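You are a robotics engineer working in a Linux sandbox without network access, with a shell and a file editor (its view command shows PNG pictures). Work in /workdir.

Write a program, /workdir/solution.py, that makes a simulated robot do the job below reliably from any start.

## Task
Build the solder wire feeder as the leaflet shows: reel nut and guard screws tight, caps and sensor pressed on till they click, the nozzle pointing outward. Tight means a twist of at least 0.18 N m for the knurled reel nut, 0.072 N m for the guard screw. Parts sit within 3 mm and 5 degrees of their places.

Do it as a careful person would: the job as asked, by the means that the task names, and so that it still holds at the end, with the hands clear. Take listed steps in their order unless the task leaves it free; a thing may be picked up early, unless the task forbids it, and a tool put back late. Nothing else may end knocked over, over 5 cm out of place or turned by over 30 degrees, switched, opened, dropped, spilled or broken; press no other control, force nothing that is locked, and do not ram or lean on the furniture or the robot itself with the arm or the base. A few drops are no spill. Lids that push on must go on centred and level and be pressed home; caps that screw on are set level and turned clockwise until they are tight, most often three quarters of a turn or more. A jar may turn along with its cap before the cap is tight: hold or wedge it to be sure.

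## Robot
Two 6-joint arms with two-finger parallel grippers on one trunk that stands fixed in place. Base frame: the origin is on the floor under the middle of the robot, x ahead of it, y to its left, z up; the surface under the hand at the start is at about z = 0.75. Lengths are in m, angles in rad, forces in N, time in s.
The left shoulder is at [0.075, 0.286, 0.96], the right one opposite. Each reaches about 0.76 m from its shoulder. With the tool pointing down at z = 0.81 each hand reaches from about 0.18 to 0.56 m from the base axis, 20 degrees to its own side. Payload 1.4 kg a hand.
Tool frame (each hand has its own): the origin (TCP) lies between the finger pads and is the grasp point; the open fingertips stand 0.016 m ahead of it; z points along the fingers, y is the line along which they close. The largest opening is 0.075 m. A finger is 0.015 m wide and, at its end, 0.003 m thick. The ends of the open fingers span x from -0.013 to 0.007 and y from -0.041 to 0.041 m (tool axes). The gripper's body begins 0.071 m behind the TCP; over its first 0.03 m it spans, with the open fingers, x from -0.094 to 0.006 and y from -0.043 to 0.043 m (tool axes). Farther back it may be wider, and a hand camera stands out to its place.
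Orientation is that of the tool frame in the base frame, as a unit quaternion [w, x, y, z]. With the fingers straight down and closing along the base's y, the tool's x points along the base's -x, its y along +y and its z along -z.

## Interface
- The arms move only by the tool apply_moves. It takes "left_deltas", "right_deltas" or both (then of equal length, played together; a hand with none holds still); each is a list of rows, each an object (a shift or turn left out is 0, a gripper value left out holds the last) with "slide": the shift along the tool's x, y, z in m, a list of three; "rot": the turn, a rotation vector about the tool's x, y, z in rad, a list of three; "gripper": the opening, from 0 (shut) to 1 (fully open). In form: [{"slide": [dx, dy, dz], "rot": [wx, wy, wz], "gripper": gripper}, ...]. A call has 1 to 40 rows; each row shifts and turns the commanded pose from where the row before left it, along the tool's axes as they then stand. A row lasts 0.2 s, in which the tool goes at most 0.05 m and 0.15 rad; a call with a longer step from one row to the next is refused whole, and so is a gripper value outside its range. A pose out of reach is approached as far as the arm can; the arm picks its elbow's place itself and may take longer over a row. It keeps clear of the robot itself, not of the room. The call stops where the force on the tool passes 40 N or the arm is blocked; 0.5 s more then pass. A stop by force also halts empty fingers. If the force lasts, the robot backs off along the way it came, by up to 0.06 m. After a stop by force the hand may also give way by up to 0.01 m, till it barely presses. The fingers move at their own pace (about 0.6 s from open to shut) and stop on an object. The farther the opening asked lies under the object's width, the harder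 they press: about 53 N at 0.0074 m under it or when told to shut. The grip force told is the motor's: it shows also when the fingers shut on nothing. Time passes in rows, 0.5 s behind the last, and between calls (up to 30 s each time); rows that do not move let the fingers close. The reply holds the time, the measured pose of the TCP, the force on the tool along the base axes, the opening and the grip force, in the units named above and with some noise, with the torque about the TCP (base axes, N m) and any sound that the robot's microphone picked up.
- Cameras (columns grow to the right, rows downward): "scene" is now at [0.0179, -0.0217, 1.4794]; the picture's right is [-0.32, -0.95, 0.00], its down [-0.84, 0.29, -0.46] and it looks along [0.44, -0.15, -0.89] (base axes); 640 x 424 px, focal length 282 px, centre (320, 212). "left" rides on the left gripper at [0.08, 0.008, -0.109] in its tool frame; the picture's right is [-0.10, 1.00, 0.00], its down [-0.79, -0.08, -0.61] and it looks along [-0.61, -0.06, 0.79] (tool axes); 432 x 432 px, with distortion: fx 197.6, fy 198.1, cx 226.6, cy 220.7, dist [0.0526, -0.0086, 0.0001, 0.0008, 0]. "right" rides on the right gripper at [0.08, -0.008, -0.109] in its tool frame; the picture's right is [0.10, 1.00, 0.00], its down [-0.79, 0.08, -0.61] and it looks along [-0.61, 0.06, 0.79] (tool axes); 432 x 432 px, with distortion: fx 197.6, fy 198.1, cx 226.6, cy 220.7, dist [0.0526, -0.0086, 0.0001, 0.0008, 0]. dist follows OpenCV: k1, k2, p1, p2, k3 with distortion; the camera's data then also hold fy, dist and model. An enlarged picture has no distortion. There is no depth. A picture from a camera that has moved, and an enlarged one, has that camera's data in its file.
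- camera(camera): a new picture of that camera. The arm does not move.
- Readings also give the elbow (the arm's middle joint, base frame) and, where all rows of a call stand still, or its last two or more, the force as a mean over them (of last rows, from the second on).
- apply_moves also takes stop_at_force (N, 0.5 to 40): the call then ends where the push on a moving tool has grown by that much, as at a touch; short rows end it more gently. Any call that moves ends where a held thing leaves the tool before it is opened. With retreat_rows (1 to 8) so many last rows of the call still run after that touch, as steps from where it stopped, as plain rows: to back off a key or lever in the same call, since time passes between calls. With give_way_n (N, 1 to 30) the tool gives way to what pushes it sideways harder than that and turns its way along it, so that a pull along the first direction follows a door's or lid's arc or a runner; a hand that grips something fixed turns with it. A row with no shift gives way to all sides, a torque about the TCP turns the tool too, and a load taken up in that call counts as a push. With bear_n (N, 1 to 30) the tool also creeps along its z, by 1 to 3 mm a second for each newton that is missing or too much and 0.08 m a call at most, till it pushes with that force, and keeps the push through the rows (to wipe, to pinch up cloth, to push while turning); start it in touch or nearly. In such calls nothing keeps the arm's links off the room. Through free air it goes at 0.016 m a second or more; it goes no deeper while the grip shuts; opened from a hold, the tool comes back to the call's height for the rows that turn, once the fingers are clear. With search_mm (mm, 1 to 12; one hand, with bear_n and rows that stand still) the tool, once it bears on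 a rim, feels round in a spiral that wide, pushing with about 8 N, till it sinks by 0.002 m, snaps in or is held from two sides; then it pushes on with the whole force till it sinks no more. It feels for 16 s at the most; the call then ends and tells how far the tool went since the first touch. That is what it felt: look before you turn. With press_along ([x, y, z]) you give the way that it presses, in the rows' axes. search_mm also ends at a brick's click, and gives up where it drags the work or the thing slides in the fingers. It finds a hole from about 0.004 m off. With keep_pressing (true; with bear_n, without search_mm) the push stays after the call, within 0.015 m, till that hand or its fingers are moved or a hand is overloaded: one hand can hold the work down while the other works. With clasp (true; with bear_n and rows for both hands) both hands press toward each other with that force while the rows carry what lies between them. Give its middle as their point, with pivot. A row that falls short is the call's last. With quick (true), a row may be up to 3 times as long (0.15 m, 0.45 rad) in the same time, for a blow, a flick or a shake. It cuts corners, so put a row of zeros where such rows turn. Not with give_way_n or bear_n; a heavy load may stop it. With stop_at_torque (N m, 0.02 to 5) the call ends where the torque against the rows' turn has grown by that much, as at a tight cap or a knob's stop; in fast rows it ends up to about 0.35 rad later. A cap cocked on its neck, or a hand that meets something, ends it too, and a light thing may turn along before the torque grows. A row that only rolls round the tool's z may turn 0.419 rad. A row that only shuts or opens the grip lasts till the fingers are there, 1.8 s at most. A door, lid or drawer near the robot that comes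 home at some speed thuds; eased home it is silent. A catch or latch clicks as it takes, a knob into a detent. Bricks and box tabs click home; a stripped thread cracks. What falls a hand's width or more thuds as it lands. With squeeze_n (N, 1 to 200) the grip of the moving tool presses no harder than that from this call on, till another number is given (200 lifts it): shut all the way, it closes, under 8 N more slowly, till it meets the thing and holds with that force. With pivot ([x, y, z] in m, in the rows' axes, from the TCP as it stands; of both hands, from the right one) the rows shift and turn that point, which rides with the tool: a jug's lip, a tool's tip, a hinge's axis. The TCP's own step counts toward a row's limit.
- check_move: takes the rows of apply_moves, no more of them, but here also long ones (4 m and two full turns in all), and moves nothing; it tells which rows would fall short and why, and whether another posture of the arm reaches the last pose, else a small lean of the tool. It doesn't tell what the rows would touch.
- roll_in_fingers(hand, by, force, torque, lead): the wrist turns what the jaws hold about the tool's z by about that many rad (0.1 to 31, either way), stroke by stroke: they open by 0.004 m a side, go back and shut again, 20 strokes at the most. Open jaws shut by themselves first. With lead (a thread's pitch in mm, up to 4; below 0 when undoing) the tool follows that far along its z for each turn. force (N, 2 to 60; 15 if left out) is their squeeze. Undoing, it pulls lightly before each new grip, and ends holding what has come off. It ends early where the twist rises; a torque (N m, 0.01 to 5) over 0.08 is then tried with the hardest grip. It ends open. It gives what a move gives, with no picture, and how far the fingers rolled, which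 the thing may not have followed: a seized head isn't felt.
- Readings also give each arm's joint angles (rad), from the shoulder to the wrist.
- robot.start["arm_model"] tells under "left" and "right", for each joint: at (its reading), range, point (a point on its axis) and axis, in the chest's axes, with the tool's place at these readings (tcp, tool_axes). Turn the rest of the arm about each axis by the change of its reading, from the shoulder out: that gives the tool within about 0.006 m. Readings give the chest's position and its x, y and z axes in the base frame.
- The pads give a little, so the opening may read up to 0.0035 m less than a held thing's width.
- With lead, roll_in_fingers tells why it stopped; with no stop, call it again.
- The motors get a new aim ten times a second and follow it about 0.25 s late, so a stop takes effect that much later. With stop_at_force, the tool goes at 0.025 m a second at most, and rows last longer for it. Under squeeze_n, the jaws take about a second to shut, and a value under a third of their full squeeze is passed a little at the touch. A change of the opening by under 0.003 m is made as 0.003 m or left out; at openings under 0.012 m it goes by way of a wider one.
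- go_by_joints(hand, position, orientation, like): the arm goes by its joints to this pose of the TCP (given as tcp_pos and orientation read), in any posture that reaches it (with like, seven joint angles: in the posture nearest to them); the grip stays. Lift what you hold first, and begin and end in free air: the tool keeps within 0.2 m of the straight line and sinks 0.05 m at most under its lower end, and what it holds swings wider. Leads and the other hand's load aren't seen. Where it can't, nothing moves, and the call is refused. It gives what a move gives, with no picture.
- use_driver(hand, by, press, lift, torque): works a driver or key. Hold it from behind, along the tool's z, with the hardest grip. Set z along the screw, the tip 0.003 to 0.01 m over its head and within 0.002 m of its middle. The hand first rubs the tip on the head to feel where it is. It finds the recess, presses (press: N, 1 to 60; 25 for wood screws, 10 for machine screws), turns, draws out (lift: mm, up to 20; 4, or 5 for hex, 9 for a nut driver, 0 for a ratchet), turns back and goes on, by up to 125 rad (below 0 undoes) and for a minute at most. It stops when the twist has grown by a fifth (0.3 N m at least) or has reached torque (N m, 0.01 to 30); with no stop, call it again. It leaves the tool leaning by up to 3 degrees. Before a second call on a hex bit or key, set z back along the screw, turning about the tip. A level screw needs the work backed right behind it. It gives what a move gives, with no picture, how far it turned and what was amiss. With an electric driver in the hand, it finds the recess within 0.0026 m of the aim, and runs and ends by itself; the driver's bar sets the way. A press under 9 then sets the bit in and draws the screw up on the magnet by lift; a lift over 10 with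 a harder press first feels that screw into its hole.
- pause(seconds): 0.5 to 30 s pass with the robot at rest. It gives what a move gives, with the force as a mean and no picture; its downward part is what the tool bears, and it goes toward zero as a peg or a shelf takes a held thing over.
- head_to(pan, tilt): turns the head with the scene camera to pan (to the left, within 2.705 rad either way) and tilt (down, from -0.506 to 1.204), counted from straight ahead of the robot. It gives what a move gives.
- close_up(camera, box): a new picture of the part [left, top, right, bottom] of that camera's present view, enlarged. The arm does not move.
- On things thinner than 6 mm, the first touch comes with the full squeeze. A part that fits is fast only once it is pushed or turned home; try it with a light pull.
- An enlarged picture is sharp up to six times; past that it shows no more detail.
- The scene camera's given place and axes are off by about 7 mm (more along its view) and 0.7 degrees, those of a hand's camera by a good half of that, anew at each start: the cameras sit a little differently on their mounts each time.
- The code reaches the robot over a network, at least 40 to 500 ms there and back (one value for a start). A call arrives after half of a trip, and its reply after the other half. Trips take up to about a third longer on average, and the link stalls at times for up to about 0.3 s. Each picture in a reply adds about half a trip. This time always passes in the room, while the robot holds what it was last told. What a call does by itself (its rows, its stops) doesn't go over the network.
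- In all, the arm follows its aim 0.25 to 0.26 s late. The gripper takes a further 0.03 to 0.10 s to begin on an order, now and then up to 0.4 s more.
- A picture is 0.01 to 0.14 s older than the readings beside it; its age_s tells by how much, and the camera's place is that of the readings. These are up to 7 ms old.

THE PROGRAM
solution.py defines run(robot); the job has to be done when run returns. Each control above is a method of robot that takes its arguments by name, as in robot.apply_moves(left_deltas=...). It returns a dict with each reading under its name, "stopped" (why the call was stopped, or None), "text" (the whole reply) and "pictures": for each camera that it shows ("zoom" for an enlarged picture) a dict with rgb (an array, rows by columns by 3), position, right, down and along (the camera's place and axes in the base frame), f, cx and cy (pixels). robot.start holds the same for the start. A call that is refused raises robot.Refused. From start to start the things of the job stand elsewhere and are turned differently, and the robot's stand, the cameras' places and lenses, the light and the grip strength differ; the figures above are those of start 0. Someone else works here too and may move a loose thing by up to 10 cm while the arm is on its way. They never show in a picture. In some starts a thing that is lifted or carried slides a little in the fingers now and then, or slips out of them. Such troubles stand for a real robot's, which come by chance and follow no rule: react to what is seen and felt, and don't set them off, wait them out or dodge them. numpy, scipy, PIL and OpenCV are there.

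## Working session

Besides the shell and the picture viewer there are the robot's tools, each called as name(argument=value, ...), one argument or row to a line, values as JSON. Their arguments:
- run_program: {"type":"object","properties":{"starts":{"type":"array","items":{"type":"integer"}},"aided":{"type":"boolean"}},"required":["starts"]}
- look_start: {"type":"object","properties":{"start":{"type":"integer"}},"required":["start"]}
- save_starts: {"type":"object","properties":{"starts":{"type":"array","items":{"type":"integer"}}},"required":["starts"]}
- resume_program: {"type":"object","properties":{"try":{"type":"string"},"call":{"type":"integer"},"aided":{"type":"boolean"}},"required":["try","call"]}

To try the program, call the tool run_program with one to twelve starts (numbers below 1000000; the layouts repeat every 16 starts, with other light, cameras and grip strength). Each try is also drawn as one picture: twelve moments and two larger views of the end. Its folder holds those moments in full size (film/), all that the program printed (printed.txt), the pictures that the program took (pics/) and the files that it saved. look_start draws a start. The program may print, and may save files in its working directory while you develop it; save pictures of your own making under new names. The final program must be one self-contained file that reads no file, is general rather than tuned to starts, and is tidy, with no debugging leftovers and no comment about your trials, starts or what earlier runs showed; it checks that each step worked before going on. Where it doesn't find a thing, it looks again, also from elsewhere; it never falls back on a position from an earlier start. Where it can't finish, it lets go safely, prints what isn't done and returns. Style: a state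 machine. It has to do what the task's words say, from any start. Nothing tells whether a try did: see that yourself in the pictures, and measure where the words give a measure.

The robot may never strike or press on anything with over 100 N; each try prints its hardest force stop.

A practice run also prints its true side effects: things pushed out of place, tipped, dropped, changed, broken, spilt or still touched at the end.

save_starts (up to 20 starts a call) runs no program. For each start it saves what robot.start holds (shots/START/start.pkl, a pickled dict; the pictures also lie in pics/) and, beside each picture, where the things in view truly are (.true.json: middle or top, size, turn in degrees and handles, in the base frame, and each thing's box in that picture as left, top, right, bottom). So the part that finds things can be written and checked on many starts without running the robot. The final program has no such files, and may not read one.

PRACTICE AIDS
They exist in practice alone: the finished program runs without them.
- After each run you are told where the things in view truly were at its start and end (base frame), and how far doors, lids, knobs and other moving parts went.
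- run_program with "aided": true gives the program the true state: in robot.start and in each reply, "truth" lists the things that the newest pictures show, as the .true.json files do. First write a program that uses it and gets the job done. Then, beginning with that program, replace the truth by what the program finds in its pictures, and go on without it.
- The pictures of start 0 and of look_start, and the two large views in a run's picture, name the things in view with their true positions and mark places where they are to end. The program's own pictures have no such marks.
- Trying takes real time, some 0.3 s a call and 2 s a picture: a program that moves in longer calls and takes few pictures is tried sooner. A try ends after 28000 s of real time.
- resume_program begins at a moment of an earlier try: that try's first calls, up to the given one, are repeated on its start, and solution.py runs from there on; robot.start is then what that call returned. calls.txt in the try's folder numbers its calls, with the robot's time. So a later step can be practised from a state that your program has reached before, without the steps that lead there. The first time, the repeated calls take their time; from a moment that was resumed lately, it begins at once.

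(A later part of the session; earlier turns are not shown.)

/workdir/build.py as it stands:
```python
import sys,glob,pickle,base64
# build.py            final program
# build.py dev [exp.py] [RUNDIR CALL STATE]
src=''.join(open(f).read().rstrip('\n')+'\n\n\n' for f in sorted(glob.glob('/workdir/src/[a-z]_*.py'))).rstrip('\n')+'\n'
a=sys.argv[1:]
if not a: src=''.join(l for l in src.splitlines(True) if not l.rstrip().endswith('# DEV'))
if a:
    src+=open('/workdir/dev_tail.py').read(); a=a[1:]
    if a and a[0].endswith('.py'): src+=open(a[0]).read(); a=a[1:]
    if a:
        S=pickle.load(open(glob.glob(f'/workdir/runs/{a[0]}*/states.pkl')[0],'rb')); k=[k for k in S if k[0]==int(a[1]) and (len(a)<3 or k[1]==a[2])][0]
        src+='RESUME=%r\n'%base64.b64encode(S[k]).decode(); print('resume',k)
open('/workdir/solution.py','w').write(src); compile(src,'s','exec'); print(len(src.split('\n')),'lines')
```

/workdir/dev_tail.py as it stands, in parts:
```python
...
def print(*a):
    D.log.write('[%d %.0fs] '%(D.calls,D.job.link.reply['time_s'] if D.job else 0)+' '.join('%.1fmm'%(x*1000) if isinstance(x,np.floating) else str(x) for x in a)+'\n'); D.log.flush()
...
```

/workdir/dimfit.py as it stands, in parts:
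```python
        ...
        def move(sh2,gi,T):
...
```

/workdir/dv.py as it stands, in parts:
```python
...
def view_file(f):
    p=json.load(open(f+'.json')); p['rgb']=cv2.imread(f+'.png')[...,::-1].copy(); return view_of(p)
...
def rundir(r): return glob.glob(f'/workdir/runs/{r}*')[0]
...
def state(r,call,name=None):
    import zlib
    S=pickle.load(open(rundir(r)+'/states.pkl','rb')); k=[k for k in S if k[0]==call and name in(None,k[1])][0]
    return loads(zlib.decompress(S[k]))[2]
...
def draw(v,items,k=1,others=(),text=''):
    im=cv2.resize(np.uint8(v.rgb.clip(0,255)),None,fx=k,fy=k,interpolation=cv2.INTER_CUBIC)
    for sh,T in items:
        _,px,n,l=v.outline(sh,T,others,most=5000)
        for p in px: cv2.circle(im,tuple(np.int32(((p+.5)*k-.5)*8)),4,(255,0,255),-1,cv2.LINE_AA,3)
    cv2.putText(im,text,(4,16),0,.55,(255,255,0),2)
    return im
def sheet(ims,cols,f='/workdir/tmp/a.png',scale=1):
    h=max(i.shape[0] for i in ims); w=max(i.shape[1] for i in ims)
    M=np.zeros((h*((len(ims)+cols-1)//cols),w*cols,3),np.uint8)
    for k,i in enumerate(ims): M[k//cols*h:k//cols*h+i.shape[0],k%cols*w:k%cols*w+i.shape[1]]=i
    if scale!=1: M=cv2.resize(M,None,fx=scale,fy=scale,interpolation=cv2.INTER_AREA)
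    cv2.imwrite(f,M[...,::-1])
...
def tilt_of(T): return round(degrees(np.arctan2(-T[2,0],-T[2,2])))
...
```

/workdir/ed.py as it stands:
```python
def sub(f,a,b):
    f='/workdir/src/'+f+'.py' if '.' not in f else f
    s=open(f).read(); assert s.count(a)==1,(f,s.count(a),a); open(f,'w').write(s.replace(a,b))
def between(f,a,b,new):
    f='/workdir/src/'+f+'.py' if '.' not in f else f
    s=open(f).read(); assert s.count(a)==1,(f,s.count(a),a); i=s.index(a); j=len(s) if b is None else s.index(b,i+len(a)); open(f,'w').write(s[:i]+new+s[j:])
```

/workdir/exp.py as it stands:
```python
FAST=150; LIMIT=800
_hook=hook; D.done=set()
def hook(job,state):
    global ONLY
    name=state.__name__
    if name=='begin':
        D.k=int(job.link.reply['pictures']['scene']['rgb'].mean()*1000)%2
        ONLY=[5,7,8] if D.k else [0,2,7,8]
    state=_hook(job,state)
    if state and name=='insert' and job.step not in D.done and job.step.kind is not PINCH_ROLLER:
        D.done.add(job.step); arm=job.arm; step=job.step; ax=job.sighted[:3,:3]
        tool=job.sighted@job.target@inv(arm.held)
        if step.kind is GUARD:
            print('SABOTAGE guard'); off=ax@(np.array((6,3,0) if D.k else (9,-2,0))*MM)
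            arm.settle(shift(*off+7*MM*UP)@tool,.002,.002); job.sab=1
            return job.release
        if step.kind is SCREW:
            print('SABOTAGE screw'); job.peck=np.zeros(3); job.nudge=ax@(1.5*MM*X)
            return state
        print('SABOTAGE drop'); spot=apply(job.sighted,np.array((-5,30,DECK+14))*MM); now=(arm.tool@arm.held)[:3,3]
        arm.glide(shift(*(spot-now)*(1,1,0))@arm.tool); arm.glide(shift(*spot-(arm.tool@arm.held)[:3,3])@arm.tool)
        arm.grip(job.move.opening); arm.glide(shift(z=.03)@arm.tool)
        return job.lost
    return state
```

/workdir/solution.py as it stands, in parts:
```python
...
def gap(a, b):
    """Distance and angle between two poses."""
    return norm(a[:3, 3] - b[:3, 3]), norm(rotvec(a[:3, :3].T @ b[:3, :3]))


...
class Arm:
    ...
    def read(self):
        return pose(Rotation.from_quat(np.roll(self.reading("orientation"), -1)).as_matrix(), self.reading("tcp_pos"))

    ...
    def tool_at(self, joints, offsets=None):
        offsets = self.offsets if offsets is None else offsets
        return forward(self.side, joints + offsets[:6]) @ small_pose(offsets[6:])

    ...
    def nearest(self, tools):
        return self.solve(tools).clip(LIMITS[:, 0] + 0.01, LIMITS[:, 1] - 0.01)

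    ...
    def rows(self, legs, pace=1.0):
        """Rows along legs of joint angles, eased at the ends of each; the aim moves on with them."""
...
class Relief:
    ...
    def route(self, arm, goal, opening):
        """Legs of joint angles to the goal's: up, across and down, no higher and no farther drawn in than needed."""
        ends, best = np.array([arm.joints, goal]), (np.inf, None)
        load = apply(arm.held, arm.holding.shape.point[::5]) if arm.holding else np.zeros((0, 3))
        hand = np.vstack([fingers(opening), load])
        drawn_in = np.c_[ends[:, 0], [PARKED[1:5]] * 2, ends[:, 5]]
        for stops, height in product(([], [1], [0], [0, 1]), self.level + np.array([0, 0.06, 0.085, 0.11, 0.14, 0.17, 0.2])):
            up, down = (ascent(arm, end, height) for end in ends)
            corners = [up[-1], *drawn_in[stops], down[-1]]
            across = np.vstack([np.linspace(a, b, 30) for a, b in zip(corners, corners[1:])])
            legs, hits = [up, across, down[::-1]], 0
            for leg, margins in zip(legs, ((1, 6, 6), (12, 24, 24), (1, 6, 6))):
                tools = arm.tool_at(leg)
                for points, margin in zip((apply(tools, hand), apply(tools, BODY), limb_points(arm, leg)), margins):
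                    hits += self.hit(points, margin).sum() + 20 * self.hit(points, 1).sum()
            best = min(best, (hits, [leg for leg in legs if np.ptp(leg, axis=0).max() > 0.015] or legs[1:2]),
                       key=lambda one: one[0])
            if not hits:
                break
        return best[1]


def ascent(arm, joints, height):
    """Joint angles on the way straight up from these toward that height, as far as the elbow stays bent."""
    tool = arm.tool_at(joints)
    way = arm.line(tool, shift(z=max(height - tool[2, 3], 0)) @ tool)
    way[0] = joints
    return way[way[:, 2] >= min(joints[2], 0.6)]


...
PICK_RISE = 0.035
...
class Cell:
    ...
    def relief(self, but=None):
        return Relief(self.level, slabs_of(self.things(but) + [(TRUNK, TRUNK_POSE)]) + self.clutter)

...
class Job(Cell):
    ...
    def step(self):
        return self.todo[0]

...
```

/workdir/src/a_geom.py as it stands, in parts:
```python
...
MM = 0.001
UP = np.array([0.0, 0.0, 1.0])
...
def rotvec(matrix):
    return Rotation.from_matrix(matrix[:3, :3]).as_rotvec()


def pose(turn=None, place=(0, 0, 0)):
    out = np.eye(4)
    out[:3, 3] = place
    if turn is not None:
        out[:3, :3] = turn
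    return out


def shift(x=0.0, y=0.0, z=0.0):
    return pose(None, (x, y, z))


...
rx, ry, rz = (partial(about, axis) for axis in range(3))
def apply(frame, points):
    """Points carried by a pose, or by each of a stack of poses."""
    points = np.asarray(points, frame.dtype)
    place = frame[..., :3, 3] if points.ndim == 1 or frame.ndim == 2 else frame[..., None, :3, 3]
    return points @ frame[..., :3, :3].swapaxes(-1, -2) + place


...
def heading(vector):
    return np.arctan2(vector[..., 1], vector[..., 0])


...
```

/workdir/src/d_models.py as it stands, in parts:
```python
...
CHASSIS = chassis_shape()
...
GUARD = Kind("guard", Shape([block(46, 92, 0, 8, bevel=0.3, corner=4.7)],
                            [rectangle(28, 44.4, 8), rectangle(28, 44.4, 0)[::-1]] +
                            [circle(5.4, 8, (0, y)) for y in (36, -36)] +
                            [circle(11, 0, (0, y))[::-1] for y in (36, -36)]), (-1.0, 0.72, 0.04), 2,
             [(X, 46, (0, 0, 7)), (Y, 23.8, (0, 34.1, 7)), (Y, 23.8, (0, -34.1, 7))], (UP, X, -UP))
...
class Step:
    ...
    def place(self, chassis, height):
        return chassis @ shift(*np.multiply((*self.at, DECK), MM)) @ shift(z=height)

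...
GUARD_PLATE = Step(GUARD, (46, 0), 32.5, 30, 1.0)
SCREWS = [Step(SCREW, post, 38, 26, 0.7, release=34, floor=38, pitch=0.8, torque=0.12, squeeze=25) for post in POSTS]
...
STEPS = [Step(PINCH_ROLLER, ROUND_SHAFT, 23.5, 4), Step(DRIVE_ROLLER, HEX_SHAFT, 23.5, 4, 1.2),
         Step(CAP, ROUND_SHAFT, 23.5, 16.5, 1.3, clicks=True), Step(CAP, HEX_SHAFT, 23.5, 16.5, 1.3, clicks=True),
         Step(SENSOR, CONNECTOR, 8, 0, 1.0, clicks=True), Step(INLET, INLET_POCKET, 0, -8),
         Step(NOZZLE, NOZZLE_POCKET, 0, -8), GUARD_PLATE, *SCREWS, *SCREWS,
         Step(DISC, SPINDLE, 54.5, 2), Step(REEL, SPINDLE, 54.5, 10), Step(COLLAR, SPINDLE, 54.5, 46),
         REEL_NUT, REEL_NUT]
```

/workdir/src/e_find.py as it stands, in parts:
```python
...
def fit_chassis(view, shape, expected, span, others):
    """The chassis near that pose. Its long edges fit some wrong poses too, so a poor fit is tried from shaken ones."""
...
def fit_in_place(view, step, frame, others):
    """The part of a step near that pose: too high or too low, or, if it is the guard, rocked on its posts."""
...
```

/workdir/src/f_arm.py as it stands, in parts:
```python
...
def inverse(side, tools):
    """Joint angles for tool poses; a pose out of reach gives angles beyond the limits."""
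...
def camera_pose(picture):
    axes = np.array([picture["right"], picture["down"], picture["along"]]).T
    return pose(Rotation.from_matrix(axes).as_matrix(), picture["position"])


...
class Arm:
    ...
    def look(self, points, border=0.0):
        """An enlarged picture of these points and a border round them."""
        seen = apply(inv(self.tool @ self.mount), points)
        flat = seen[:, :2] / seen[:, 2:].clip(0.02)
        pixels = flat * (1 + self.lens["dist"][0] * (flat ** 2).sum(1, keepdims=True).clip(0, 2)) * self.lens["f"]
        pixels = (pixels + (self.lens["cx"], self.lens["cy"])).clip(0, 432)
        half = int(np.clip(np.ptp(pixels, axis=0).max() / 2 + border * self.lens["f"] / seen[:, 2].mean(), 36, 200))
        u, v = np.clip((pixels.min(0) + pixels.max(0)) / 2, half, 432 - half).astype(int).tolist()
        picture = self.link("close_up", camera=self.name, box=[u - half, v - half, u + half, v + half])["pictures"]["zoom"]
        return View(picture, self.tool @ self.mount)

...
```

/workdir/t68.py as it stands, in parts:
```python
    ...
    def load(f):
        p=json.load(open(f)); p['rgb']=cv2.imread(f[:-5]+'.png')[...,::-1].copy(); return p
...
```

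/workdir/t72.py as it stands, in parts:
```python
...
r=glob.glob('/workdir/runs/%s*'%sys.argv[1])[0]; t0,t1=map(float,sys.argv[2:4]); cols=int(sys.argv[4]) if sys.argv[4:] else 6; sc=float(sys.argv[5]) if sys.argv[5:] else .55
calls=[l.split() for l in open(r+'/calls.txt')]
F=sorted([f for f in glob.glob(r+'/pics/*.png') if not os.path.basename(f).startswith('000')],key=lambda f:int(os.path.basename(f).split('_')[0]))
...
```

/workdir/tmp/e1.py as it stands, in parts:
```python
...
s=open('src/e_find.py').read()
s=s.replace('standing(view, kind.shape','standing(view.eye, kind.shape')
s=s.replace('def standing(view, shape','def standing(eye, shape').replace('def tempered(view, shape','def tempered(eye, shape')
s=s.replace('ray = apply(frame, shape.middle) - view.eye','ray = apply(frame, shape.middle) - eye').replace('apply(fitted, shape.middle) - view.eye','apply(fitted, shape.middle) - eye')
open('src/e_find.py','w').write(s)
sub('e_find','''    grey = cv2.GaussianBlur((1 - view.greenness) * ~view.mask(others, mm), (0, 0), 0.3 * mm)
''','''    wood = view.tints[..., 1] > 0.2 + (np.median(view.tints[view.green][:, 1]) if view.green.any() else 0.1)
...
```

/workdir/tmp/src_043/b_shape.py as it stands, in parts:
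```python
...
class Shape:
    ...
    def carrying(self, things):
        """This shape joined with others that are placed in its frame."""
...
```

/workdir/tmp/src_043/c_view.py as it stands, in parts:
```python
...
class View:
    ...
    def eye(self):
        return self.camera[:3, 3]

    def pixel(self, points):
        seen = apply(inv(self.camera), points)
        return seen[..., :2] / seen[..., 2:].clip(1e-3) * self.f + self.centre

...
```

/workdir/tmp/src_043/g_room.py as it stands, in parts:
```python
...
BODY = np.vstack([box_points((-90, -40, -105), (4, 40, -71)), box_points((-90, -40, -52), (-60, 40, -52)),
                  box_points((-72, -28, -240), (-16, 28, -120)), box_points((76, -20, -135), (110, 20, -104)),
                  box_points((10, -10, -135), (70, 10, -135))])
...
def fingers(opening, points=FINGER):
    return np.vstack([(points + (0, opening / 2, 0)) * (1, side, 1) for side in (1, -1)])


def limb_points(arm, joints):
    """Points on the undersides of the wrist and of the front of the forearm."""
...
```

View /workdir/tmp/c.png

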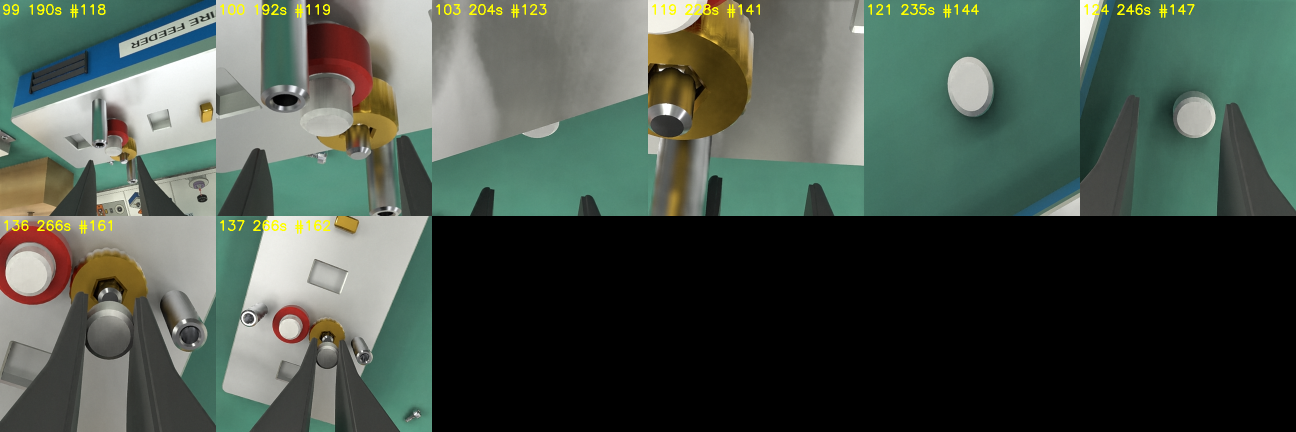

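```bash
cd /workdir && export OMP_NUM_THREADS=1 && cat > t74.py <<'E'
from dv import *
def study(run,C,pairs,ims):
  d='runs/%s/pics/'%run
  fitted=[(s.kind.shape,s.place(np.eye(4),s.seat)) for s in STEPS[:7]]
  A=CHASSIS.carrying(fitted); G=GUARD_PLATE.place(np.eye(4),GUARD_PLATE.seat)
  for a,b in pairs:
    v=view_file(d+'%03d_zoom'%a); w=view_file(d+'%03d_zoom'%b)
    best=None
    F=fit_chassis(v,A,C,0.045,[(GUARD.shape,C@G,8*MM)]); F=fit_chassis(v,A,F.pose,0.008,[(GUARD.shape,F.pose@G,2*MM)])
    H=fit_in_place(w,GUARD_PLATE,F.pose@G,[(A,F.pose,MM)])
    g=inv(F.pose)@H.pose; mv=g@inv(G); m=[(apply(mv,s.place(np.eye(4),s.entry)[:3,3])-s.place(np.eye(4),s.entry)[:3,3])*1000 for s in SCREWS]
    print(run,a,'ch %.2f guard %.2f len %d'%(F.quality,H.quality,H.length),(g-G)[:3,3]*1000,degrees(rotvec(mv)),'mouths',*m,flush=True)
    ims.append(draw(w,[(GUARD.shape,H.pose),(A,F.pose)],1,[(GUARD.shape,H.pose,-MM)],'%d %.2f'%(b,H.quality)))
ims=[]
study('043_start110',shift(.526,-.134,.75)@rz(radians(176.5)),[(259,260),(304,305),(314,316),(349,350),(369,370),(378,379),(415,416),(436,437)],ims)
sheet(ims,4,scale=.9)
E
timeout 500 python t74.py
```

```text
043_start110 259 ch 0.92 guard 0.90 len 1657 [-0.3  0.1 -0.5] [ 0.3 -0.1  0.2] mouths [-0.2  0.1 -0.7] [-0.5  0.1 -0.4]
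043_start110 304 ch 0.91 guard 0.79 len 687 [ 0.5 -0.   3.3] [  0.2 -32.6  -0.4] mouths [-4.  -0.   1.8] [-3.6 -0.   2.2]
Traceback (most recent call last):
  File "/workdir/t74.py", line 15, in <module>
    study('043_start110',shift(.526,-.134,.75)@rz(radians(176.5)),[(259,260),(304,305),(314,316),(349,350),(369,370),(378,379),(415,416),(436,437)],ims)
    ~~~~~^^^^^^^^^^^^^^^^^^^^^^^^^^^^^^^^^^^^^^^^^^^^^^^^^^^^^^^^^^^^^^^^^^^^^^^^^^^^^^^^^^^^^^^^^^^^^^^^^^^^^^^^^^^^^^^^^^^^^^^^^^^^^^^^^^^^^^^^^^^^^^^
  File "/workdir/t74.py", line 7, in study
    v=view_file(d+'%03d_zoom'%a); w=view_file(d+'%03d_zoom'%b)
                                    ~~~~~~~~~^^^^^^^^^^^^^^^^^
  File "/workdir/dv.py", line 10, in view_file
    p=json.load(open(f+'.json')); p['rgb']=cv2.imread(f+'.png')[...,::-1].copy(); return view_of(p)
                ~~~~^^^^^^^^^^^
FileNotFoundError: [Errno 2] No such file or directory: 'runs/043_start110/pics/316_zoom.json'
```

View /workdir/tmp/a.png

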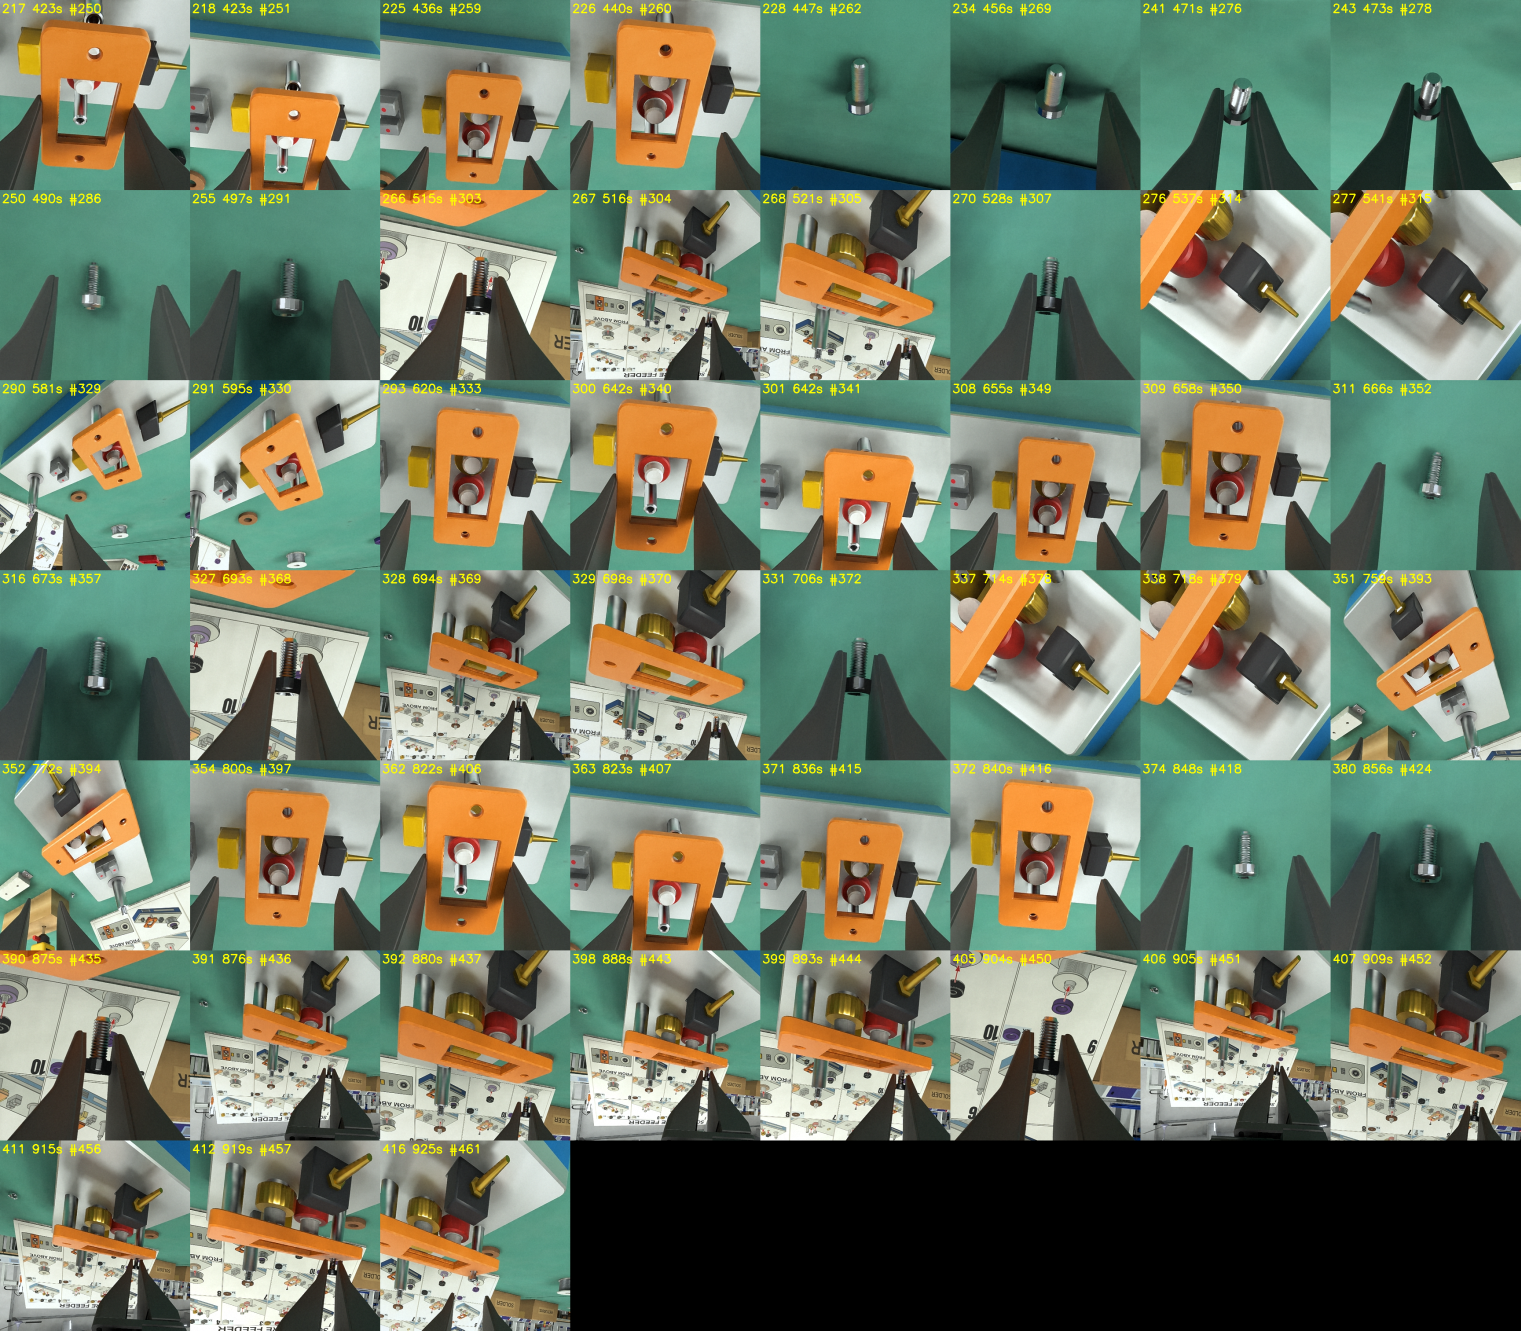

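```bash
cd /workdir && export OMP_NUM_THREADS=1 && cat > t75.py <<'E'
from dv import *
d='runs/043_start110/'
calls=[l.split() for l in open(d+'calls.txt')]
F=sorted([f for f in glob.glob(d+'pics/*.json') if not os.path.basename(f).startswith('000')],key=lambda f:int(os.path.basename(f).split('_')[0]))
P=[c for c in calls if c[3] in('close_up','camera')]
mount=pose(Rotation.from_matrix(np.array([[.1,1,0],[-.79,.08,-.61],[-.61,.06,.79]]).T).as_matrix(),(.08,-.008,-.109))
C=shift(.526,-.134,.75)@rz(radians(176.5)); G=C@GUARD_PLATE.place(np.eye(4),GUARD_PLATE.seat)
class A: side=1
def dist(p):
    q=abs(apply(inv(G),p)-(0,0,.004))-(.023,.046,.004); dd=norm(q.clip(0),axis=1); return dd.min()*1000,dd.argmin()
ims=[]
for c,f in zip(P,F):
    t=float(c[1])
    if not(430<t<530 or 650<t<700 or 835<t<880): continue
    p=json.load(open(f))
    if p['position'][2]>1.3:
        if c[3]=='camera':
            v=view_file(f[:-5]); u=np.int32(v.pixel(G[:3,3])); im=cv2.resize(np.uint8(v.rgb[u[1]-40:u[1]+40,u[0]-50:u[0]+50]),None,fx=5,fy=5,interpolation=cv2.INTER_CUBIC); cv2.putText(im,c[1],(4,20),0,.7,(255,255,0),2); ims.append(im)
        continue
    T=camera_pose(p)@inv(mount); q=inverse(1,T); b,k=dist(apply(T,BODY))
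    print(c[0],c[1],T[:3,3]*1000,'tilt',tilt_of(T),'az %.0f'%degrees(heading(np.cross(T[:3,1],UP))),'body %.0f'%b,BODY[k]*1000,'fing %.0f limb %.0f'%(dist(apply(T,fingers(.02)))[0],dist(limb_points(A,q[None])[0])[0]))
sheet(ims,4,'/workdir/tmp/d.png',.75)
E
python t75.py
```

```text
225 436.4 [ 479.1 -130.9  871.1] tilt 11 az 86 body 100 [-60.  24. -52.] fing 20 limb 159
226 440.0 [ 479.5 -131.   871.5] tilt 11 az 86 body 100 [-60.  24. -52.] fing 20 limb 159
228 447.5 [ 468.3 -221.6  805.2] tilt 28 az 95 body 48 [-60. -40. -52.] fing 21 limb 117
234 456.0 [ 466.6 -225.2  767.8] tilt 29 az 103 body 14 [-60. -40. -52.] fing 12 limb 88
241 471.3 [ 356.5 -217.1  788.6] tilt 28 az -60 body 77 [-60.  40. -52.] fing 65 limb 100
243 473.9 [ 356.4 -214.1  786.3] tilt 40 az -60 body 75 [-60.  40. -52.] fing 67 limb 93
250 490.3 [ 363.  -226.9  801.5] tilt -28 az -62 body 81 [  4.  40. -71.] fing 66 limb 139
255 497.3 [ 360.3 -227.9  766. ] tilt -29 az -63 body 77 [  4.  40. -71.] fing 66 limb 130
266 515.9 [470.4 -95.4 877.4] tilt 50 az 26 body 87 [  4. -40. -71.] fing 27 limb 153
267 516.7 [470.4 -95.4 877.4] tilt 50 az 26 body 87 [  4. -40. -71.] fing 27 limb 153
268 521.0 [470.5 -95.4 877.5] tilt 50 az 26 body 87 [  4. -40. -71.] fing 27 limb 153
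270 528.7 [ 335.1 -105.9  787.2] tilt -29 az 119 body 112 [  4. -40. -71.] fing 97 limb 173
308 655.3 [ 479.2 -129.8  868.4] tilt 1 az 86 body 88 [-60.  24. -52.] fing 18 limb 152
309 658.5 [ 479.4 -129.8  868.7] tilt 1 az 86 body 88 [-60.  24. -52.] fing 18 limb 152
311 666.8 [ 338.3 -105.2  801.5] tilt -29 az 124 body 116 [  4. -40. -71.] fing 100 limb 180
316 673.8 [ 338.3 -107.4  767. ] tilt -30 az 120 body 108 [  4. -40. -71.] fing 94 limb 166
327 693.8 [469.7 -97.  877.2] tilt 49 az 26 body 87 [  4. -40. -71.] fing 27 limb 153
328 694.7 [469.7 -97.  877.2] tilt 49 az 26 body 87 [  4. -40. -71.] fing 27 limb 153
329 698.3 [469.8 -97.  877.3] tilt 49 az 26 body 87 [  4. -40. -71.] fing 27 limb 153
371 836.5 [ 479.  -131.6  868.4] tilt 1 az 85 body 88 [-60.  24. -52.] fing 18 limb 152
372 840.1 [ 479.2 -131.6  868.7] tilt 1 az 85 body 88 [-60.  24. -52.] fing 18 limb 152
374 848.5 [ 338.8 -103.4  800.9] tilt -28 az 116 body 109 [  4. -40. -71.] fing 93 limb 173
380 856.6 [ 337.3 -108.3  767.1] tilt -30 az 120 body 108 [  4. -40. -71.] fing 95 limb 166
390 875.1 [473.8 -94.8 876.1] tilt 52 az 26 body 83 [  4. -40. -71.] fing 26 limb 148
391 876.0 [473.8 -94.7 876.1] tilt 52 az 26 body 83 [  4. -40. -71.] fing 26 limb 148
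```

View /workdir/tmp/d.png

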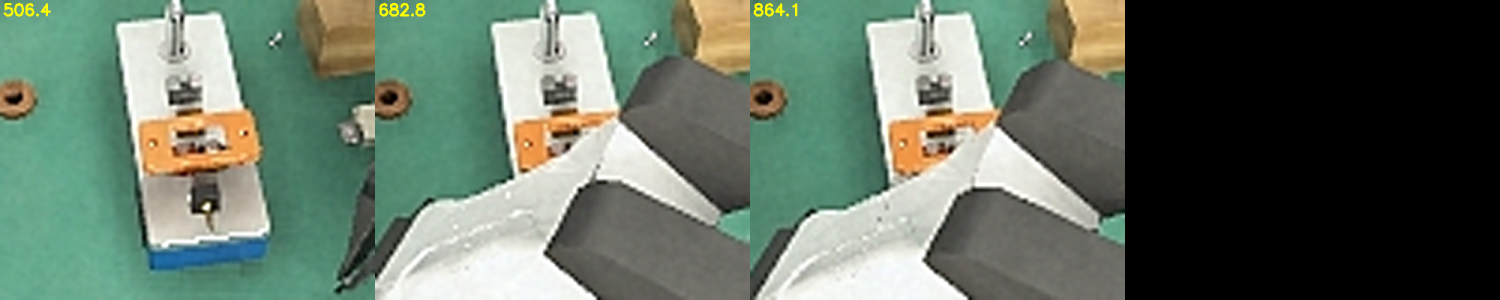

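```bash
cd /workdir && export OMP_NUM_THREADS=1 && cat > p74.py <<'E'
from ed import *
sub('g_room','''        for stops, height in product((''','''        overhead = min(arm.tool_at(goal)[2, 3] + 0.03, self.level + 0.2)
        for stops, height in product((''')
sub('g_room','''            up, down = (ascent(arm, end, height) for end in ends)
''','''            up, down = ascent(arm, ends[0], height), ascent(arm, goal, max(height, overhead))
''')
sub('g_room','''up, across and down, no higher and no farther drawn in than needed."""''','''up, across and down, no higher and no farther drawn in than needed.

        A low goal is always come down to, since the soft joints swing on at the end of a long leg."""''')
E
PYTHONPATH=. python p74.py && cat > t76.py <<'E'
from dv import *
for r in ('042_start97','042_start99'):
    S=pickle.load(open(rundir(r)+'/states.pkl','rb'))
    for k in [k for k in S if k[1] in('hover','pick')][::3]:
        j=state(r,*k); a=j.arm
        goal=shift(z=j.step.rise)@j.move.goal@inv(a.held) if k[1]=='hover' else shift(z=PICK_RISE)@j.part.pose@j.move.approach
        legs=j.relief().route(a,a.nearest(goal),a.width); T=[a.tool_at(l) for l in legs]
        print(k,j.step.kind.name,len(legs),'last leg',(T[-1][0,:3,3]-T[-1][-1,:3,3])*1000,'end',gap(T[-1][-1],goal)[0].round(4),'rows',len(a.rows(legs)))
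E
python t76.py; python build.py; cp solution.py tmp/solution_045.py; rm -rf tmp/src_045; cp -r src tmp/src_045; sed -n '/def is_astray/,/def carry/p;/def check(self)/,/def retake/p' solution.py
```

```text
(29, 'pick') pinch roller 2 last leg [ 0.  0. 30.] end 0.0 rows 13
(62, 'hover') drive roller 3 last leg [-0.  0. 30.] end 0.0 rows 16
(99, 'pick') roller cap 3 last leg [-0.   0.  56.9] end 0.0 rows 12
(144, 'pick') sensor 2 last leg [ 0.  0. 30.] end 0.0 rows 8
(184, 'hover') sensor 3 last leg [ 0.  0. 30.] end 0.0 rows 11
(219, 'pick') nozzle 3 last leg [ 0.   0.  35.6] end 0.0 rows 17
(252, 'pick') guard 3 last leg [-0.   0.  91.1] end 0.0 rows 19
(287, 'hover') guard screw 2 last leg [-0. -0. 30.] end 0.0 rows 14
(324, 'hover') guard screw 2 last leg [-0.  0. 30.] end 0.0 rows 4
(527, 'pick') reel 2 last leg [ 0.  0. 30.] end 0.0 rows 20
(566, 'pick') collar 2 last leg [-0.   0.  57.3] end 0.0 rows 14
(602, 'hover') reel nut 3 last leg [ 0.  0. 30.] end 0.0 rows 12
(29, 'pick') pinch roller 2 last leg [  0.    0.  115.5] end 0.0 rows 23
(62, 'hover') pinch roller 2 last leg [-0.  0. 30.] end 0.0 rows 9
(97, 'pick') roller cap 2 last leg [ 0. -0. 30.] end 0.0 rows 31
(133, 'hover') roller cap 2 last leg [ 0.  0. 30.] end 0.0 rows 11
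(175, 'hover') sensor 2 last leg [ 0.  0. 30.] end 0.0 rows 9
(211, 'pick') nozzle 3 last leg [ 0.   0.  45.8] end 0.0 rows 13
(246, 'pick') guard 2 last leg [ 0.  0. 30.] end 0.0 rows 22
(284, 'hover') guard screw 2 last leg [ 0.  0. 30.] end 0.0 rows 12
(330, 'pick') guard screw 2 last leg [-0.  0. 30.] end 0.0 rows 6
(514, 'pick') brake disc 2 last leg [ 0.  0. 30.] end 0.0 rows 23
(545, 'hover') reel 2 last leg [ 0.  0. 16.] end 0.0 rows 9
(582, 'pick') reel nut 2 last leg [-0.  0. 30.] end 0.0 rows 20
2478 lines
    def is_astray(self, seen):
        """Whether the present step's part, seen in that pose on the chassis, sits wrongly."""
        step, place = self.step, self.fitted[self.step]
        off = (seen - place)[:3, 3]
        if step is GUARD_PLATE:
            return norm(off[:2]) > 1.8 * MM or off[2] > 2.2 * MM or gap(seen, place)[1] > 0.07
        if step.kind is SCREW and not self.tightening:
            return off[2] > 0 or np.any(self.sight_guard(self.arm, step)[1])
        return off[2] > (3 if step.pitch else 4.5) * MM and not step.clicks

    def carry(self, rise):
    def check(self):
        """See that the part sits where it should by now, from elsewhere too if need be."""
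        step, arm = self.step, self.arm
        chassis, seen = self.sight_fitted(arm, step)
        if seen is None or step is GUARD_PLATE and self.is_astray(seen):
            goal, _ = self.vantage(arm, apply(self.chassis @ self.fitted[step], step.kind.shape.cloud[::7]) + 3 * MM * UP)
            if goal is not None and self.go(arm, goal):
                chassis, seen = self.sight_fitted(arm, step)
        if chassis is None:
            self.tick_off()
            return self.survey
        if seen is None:
            return self.gone
        if self.is_astray(seen) and self.count("astray") <= 3:
            self.sighted, self.target = chassis, seen
            return self.fasten if self.tightening else self.gone if step is GUARD_PLATE else self.retake
        self.tick_off()
        return self.choose

    def retake(self):
```

```bash
cd /workdir && cmp solution.py tmp/solution_045.py && echo same && python -c "import ast;ast.parse(open('solution.py').read());print('ok')" && wc -l solution.py && grep -n "DEV" solution.py | head
```

```text
same
ok
2477 solution.py
```

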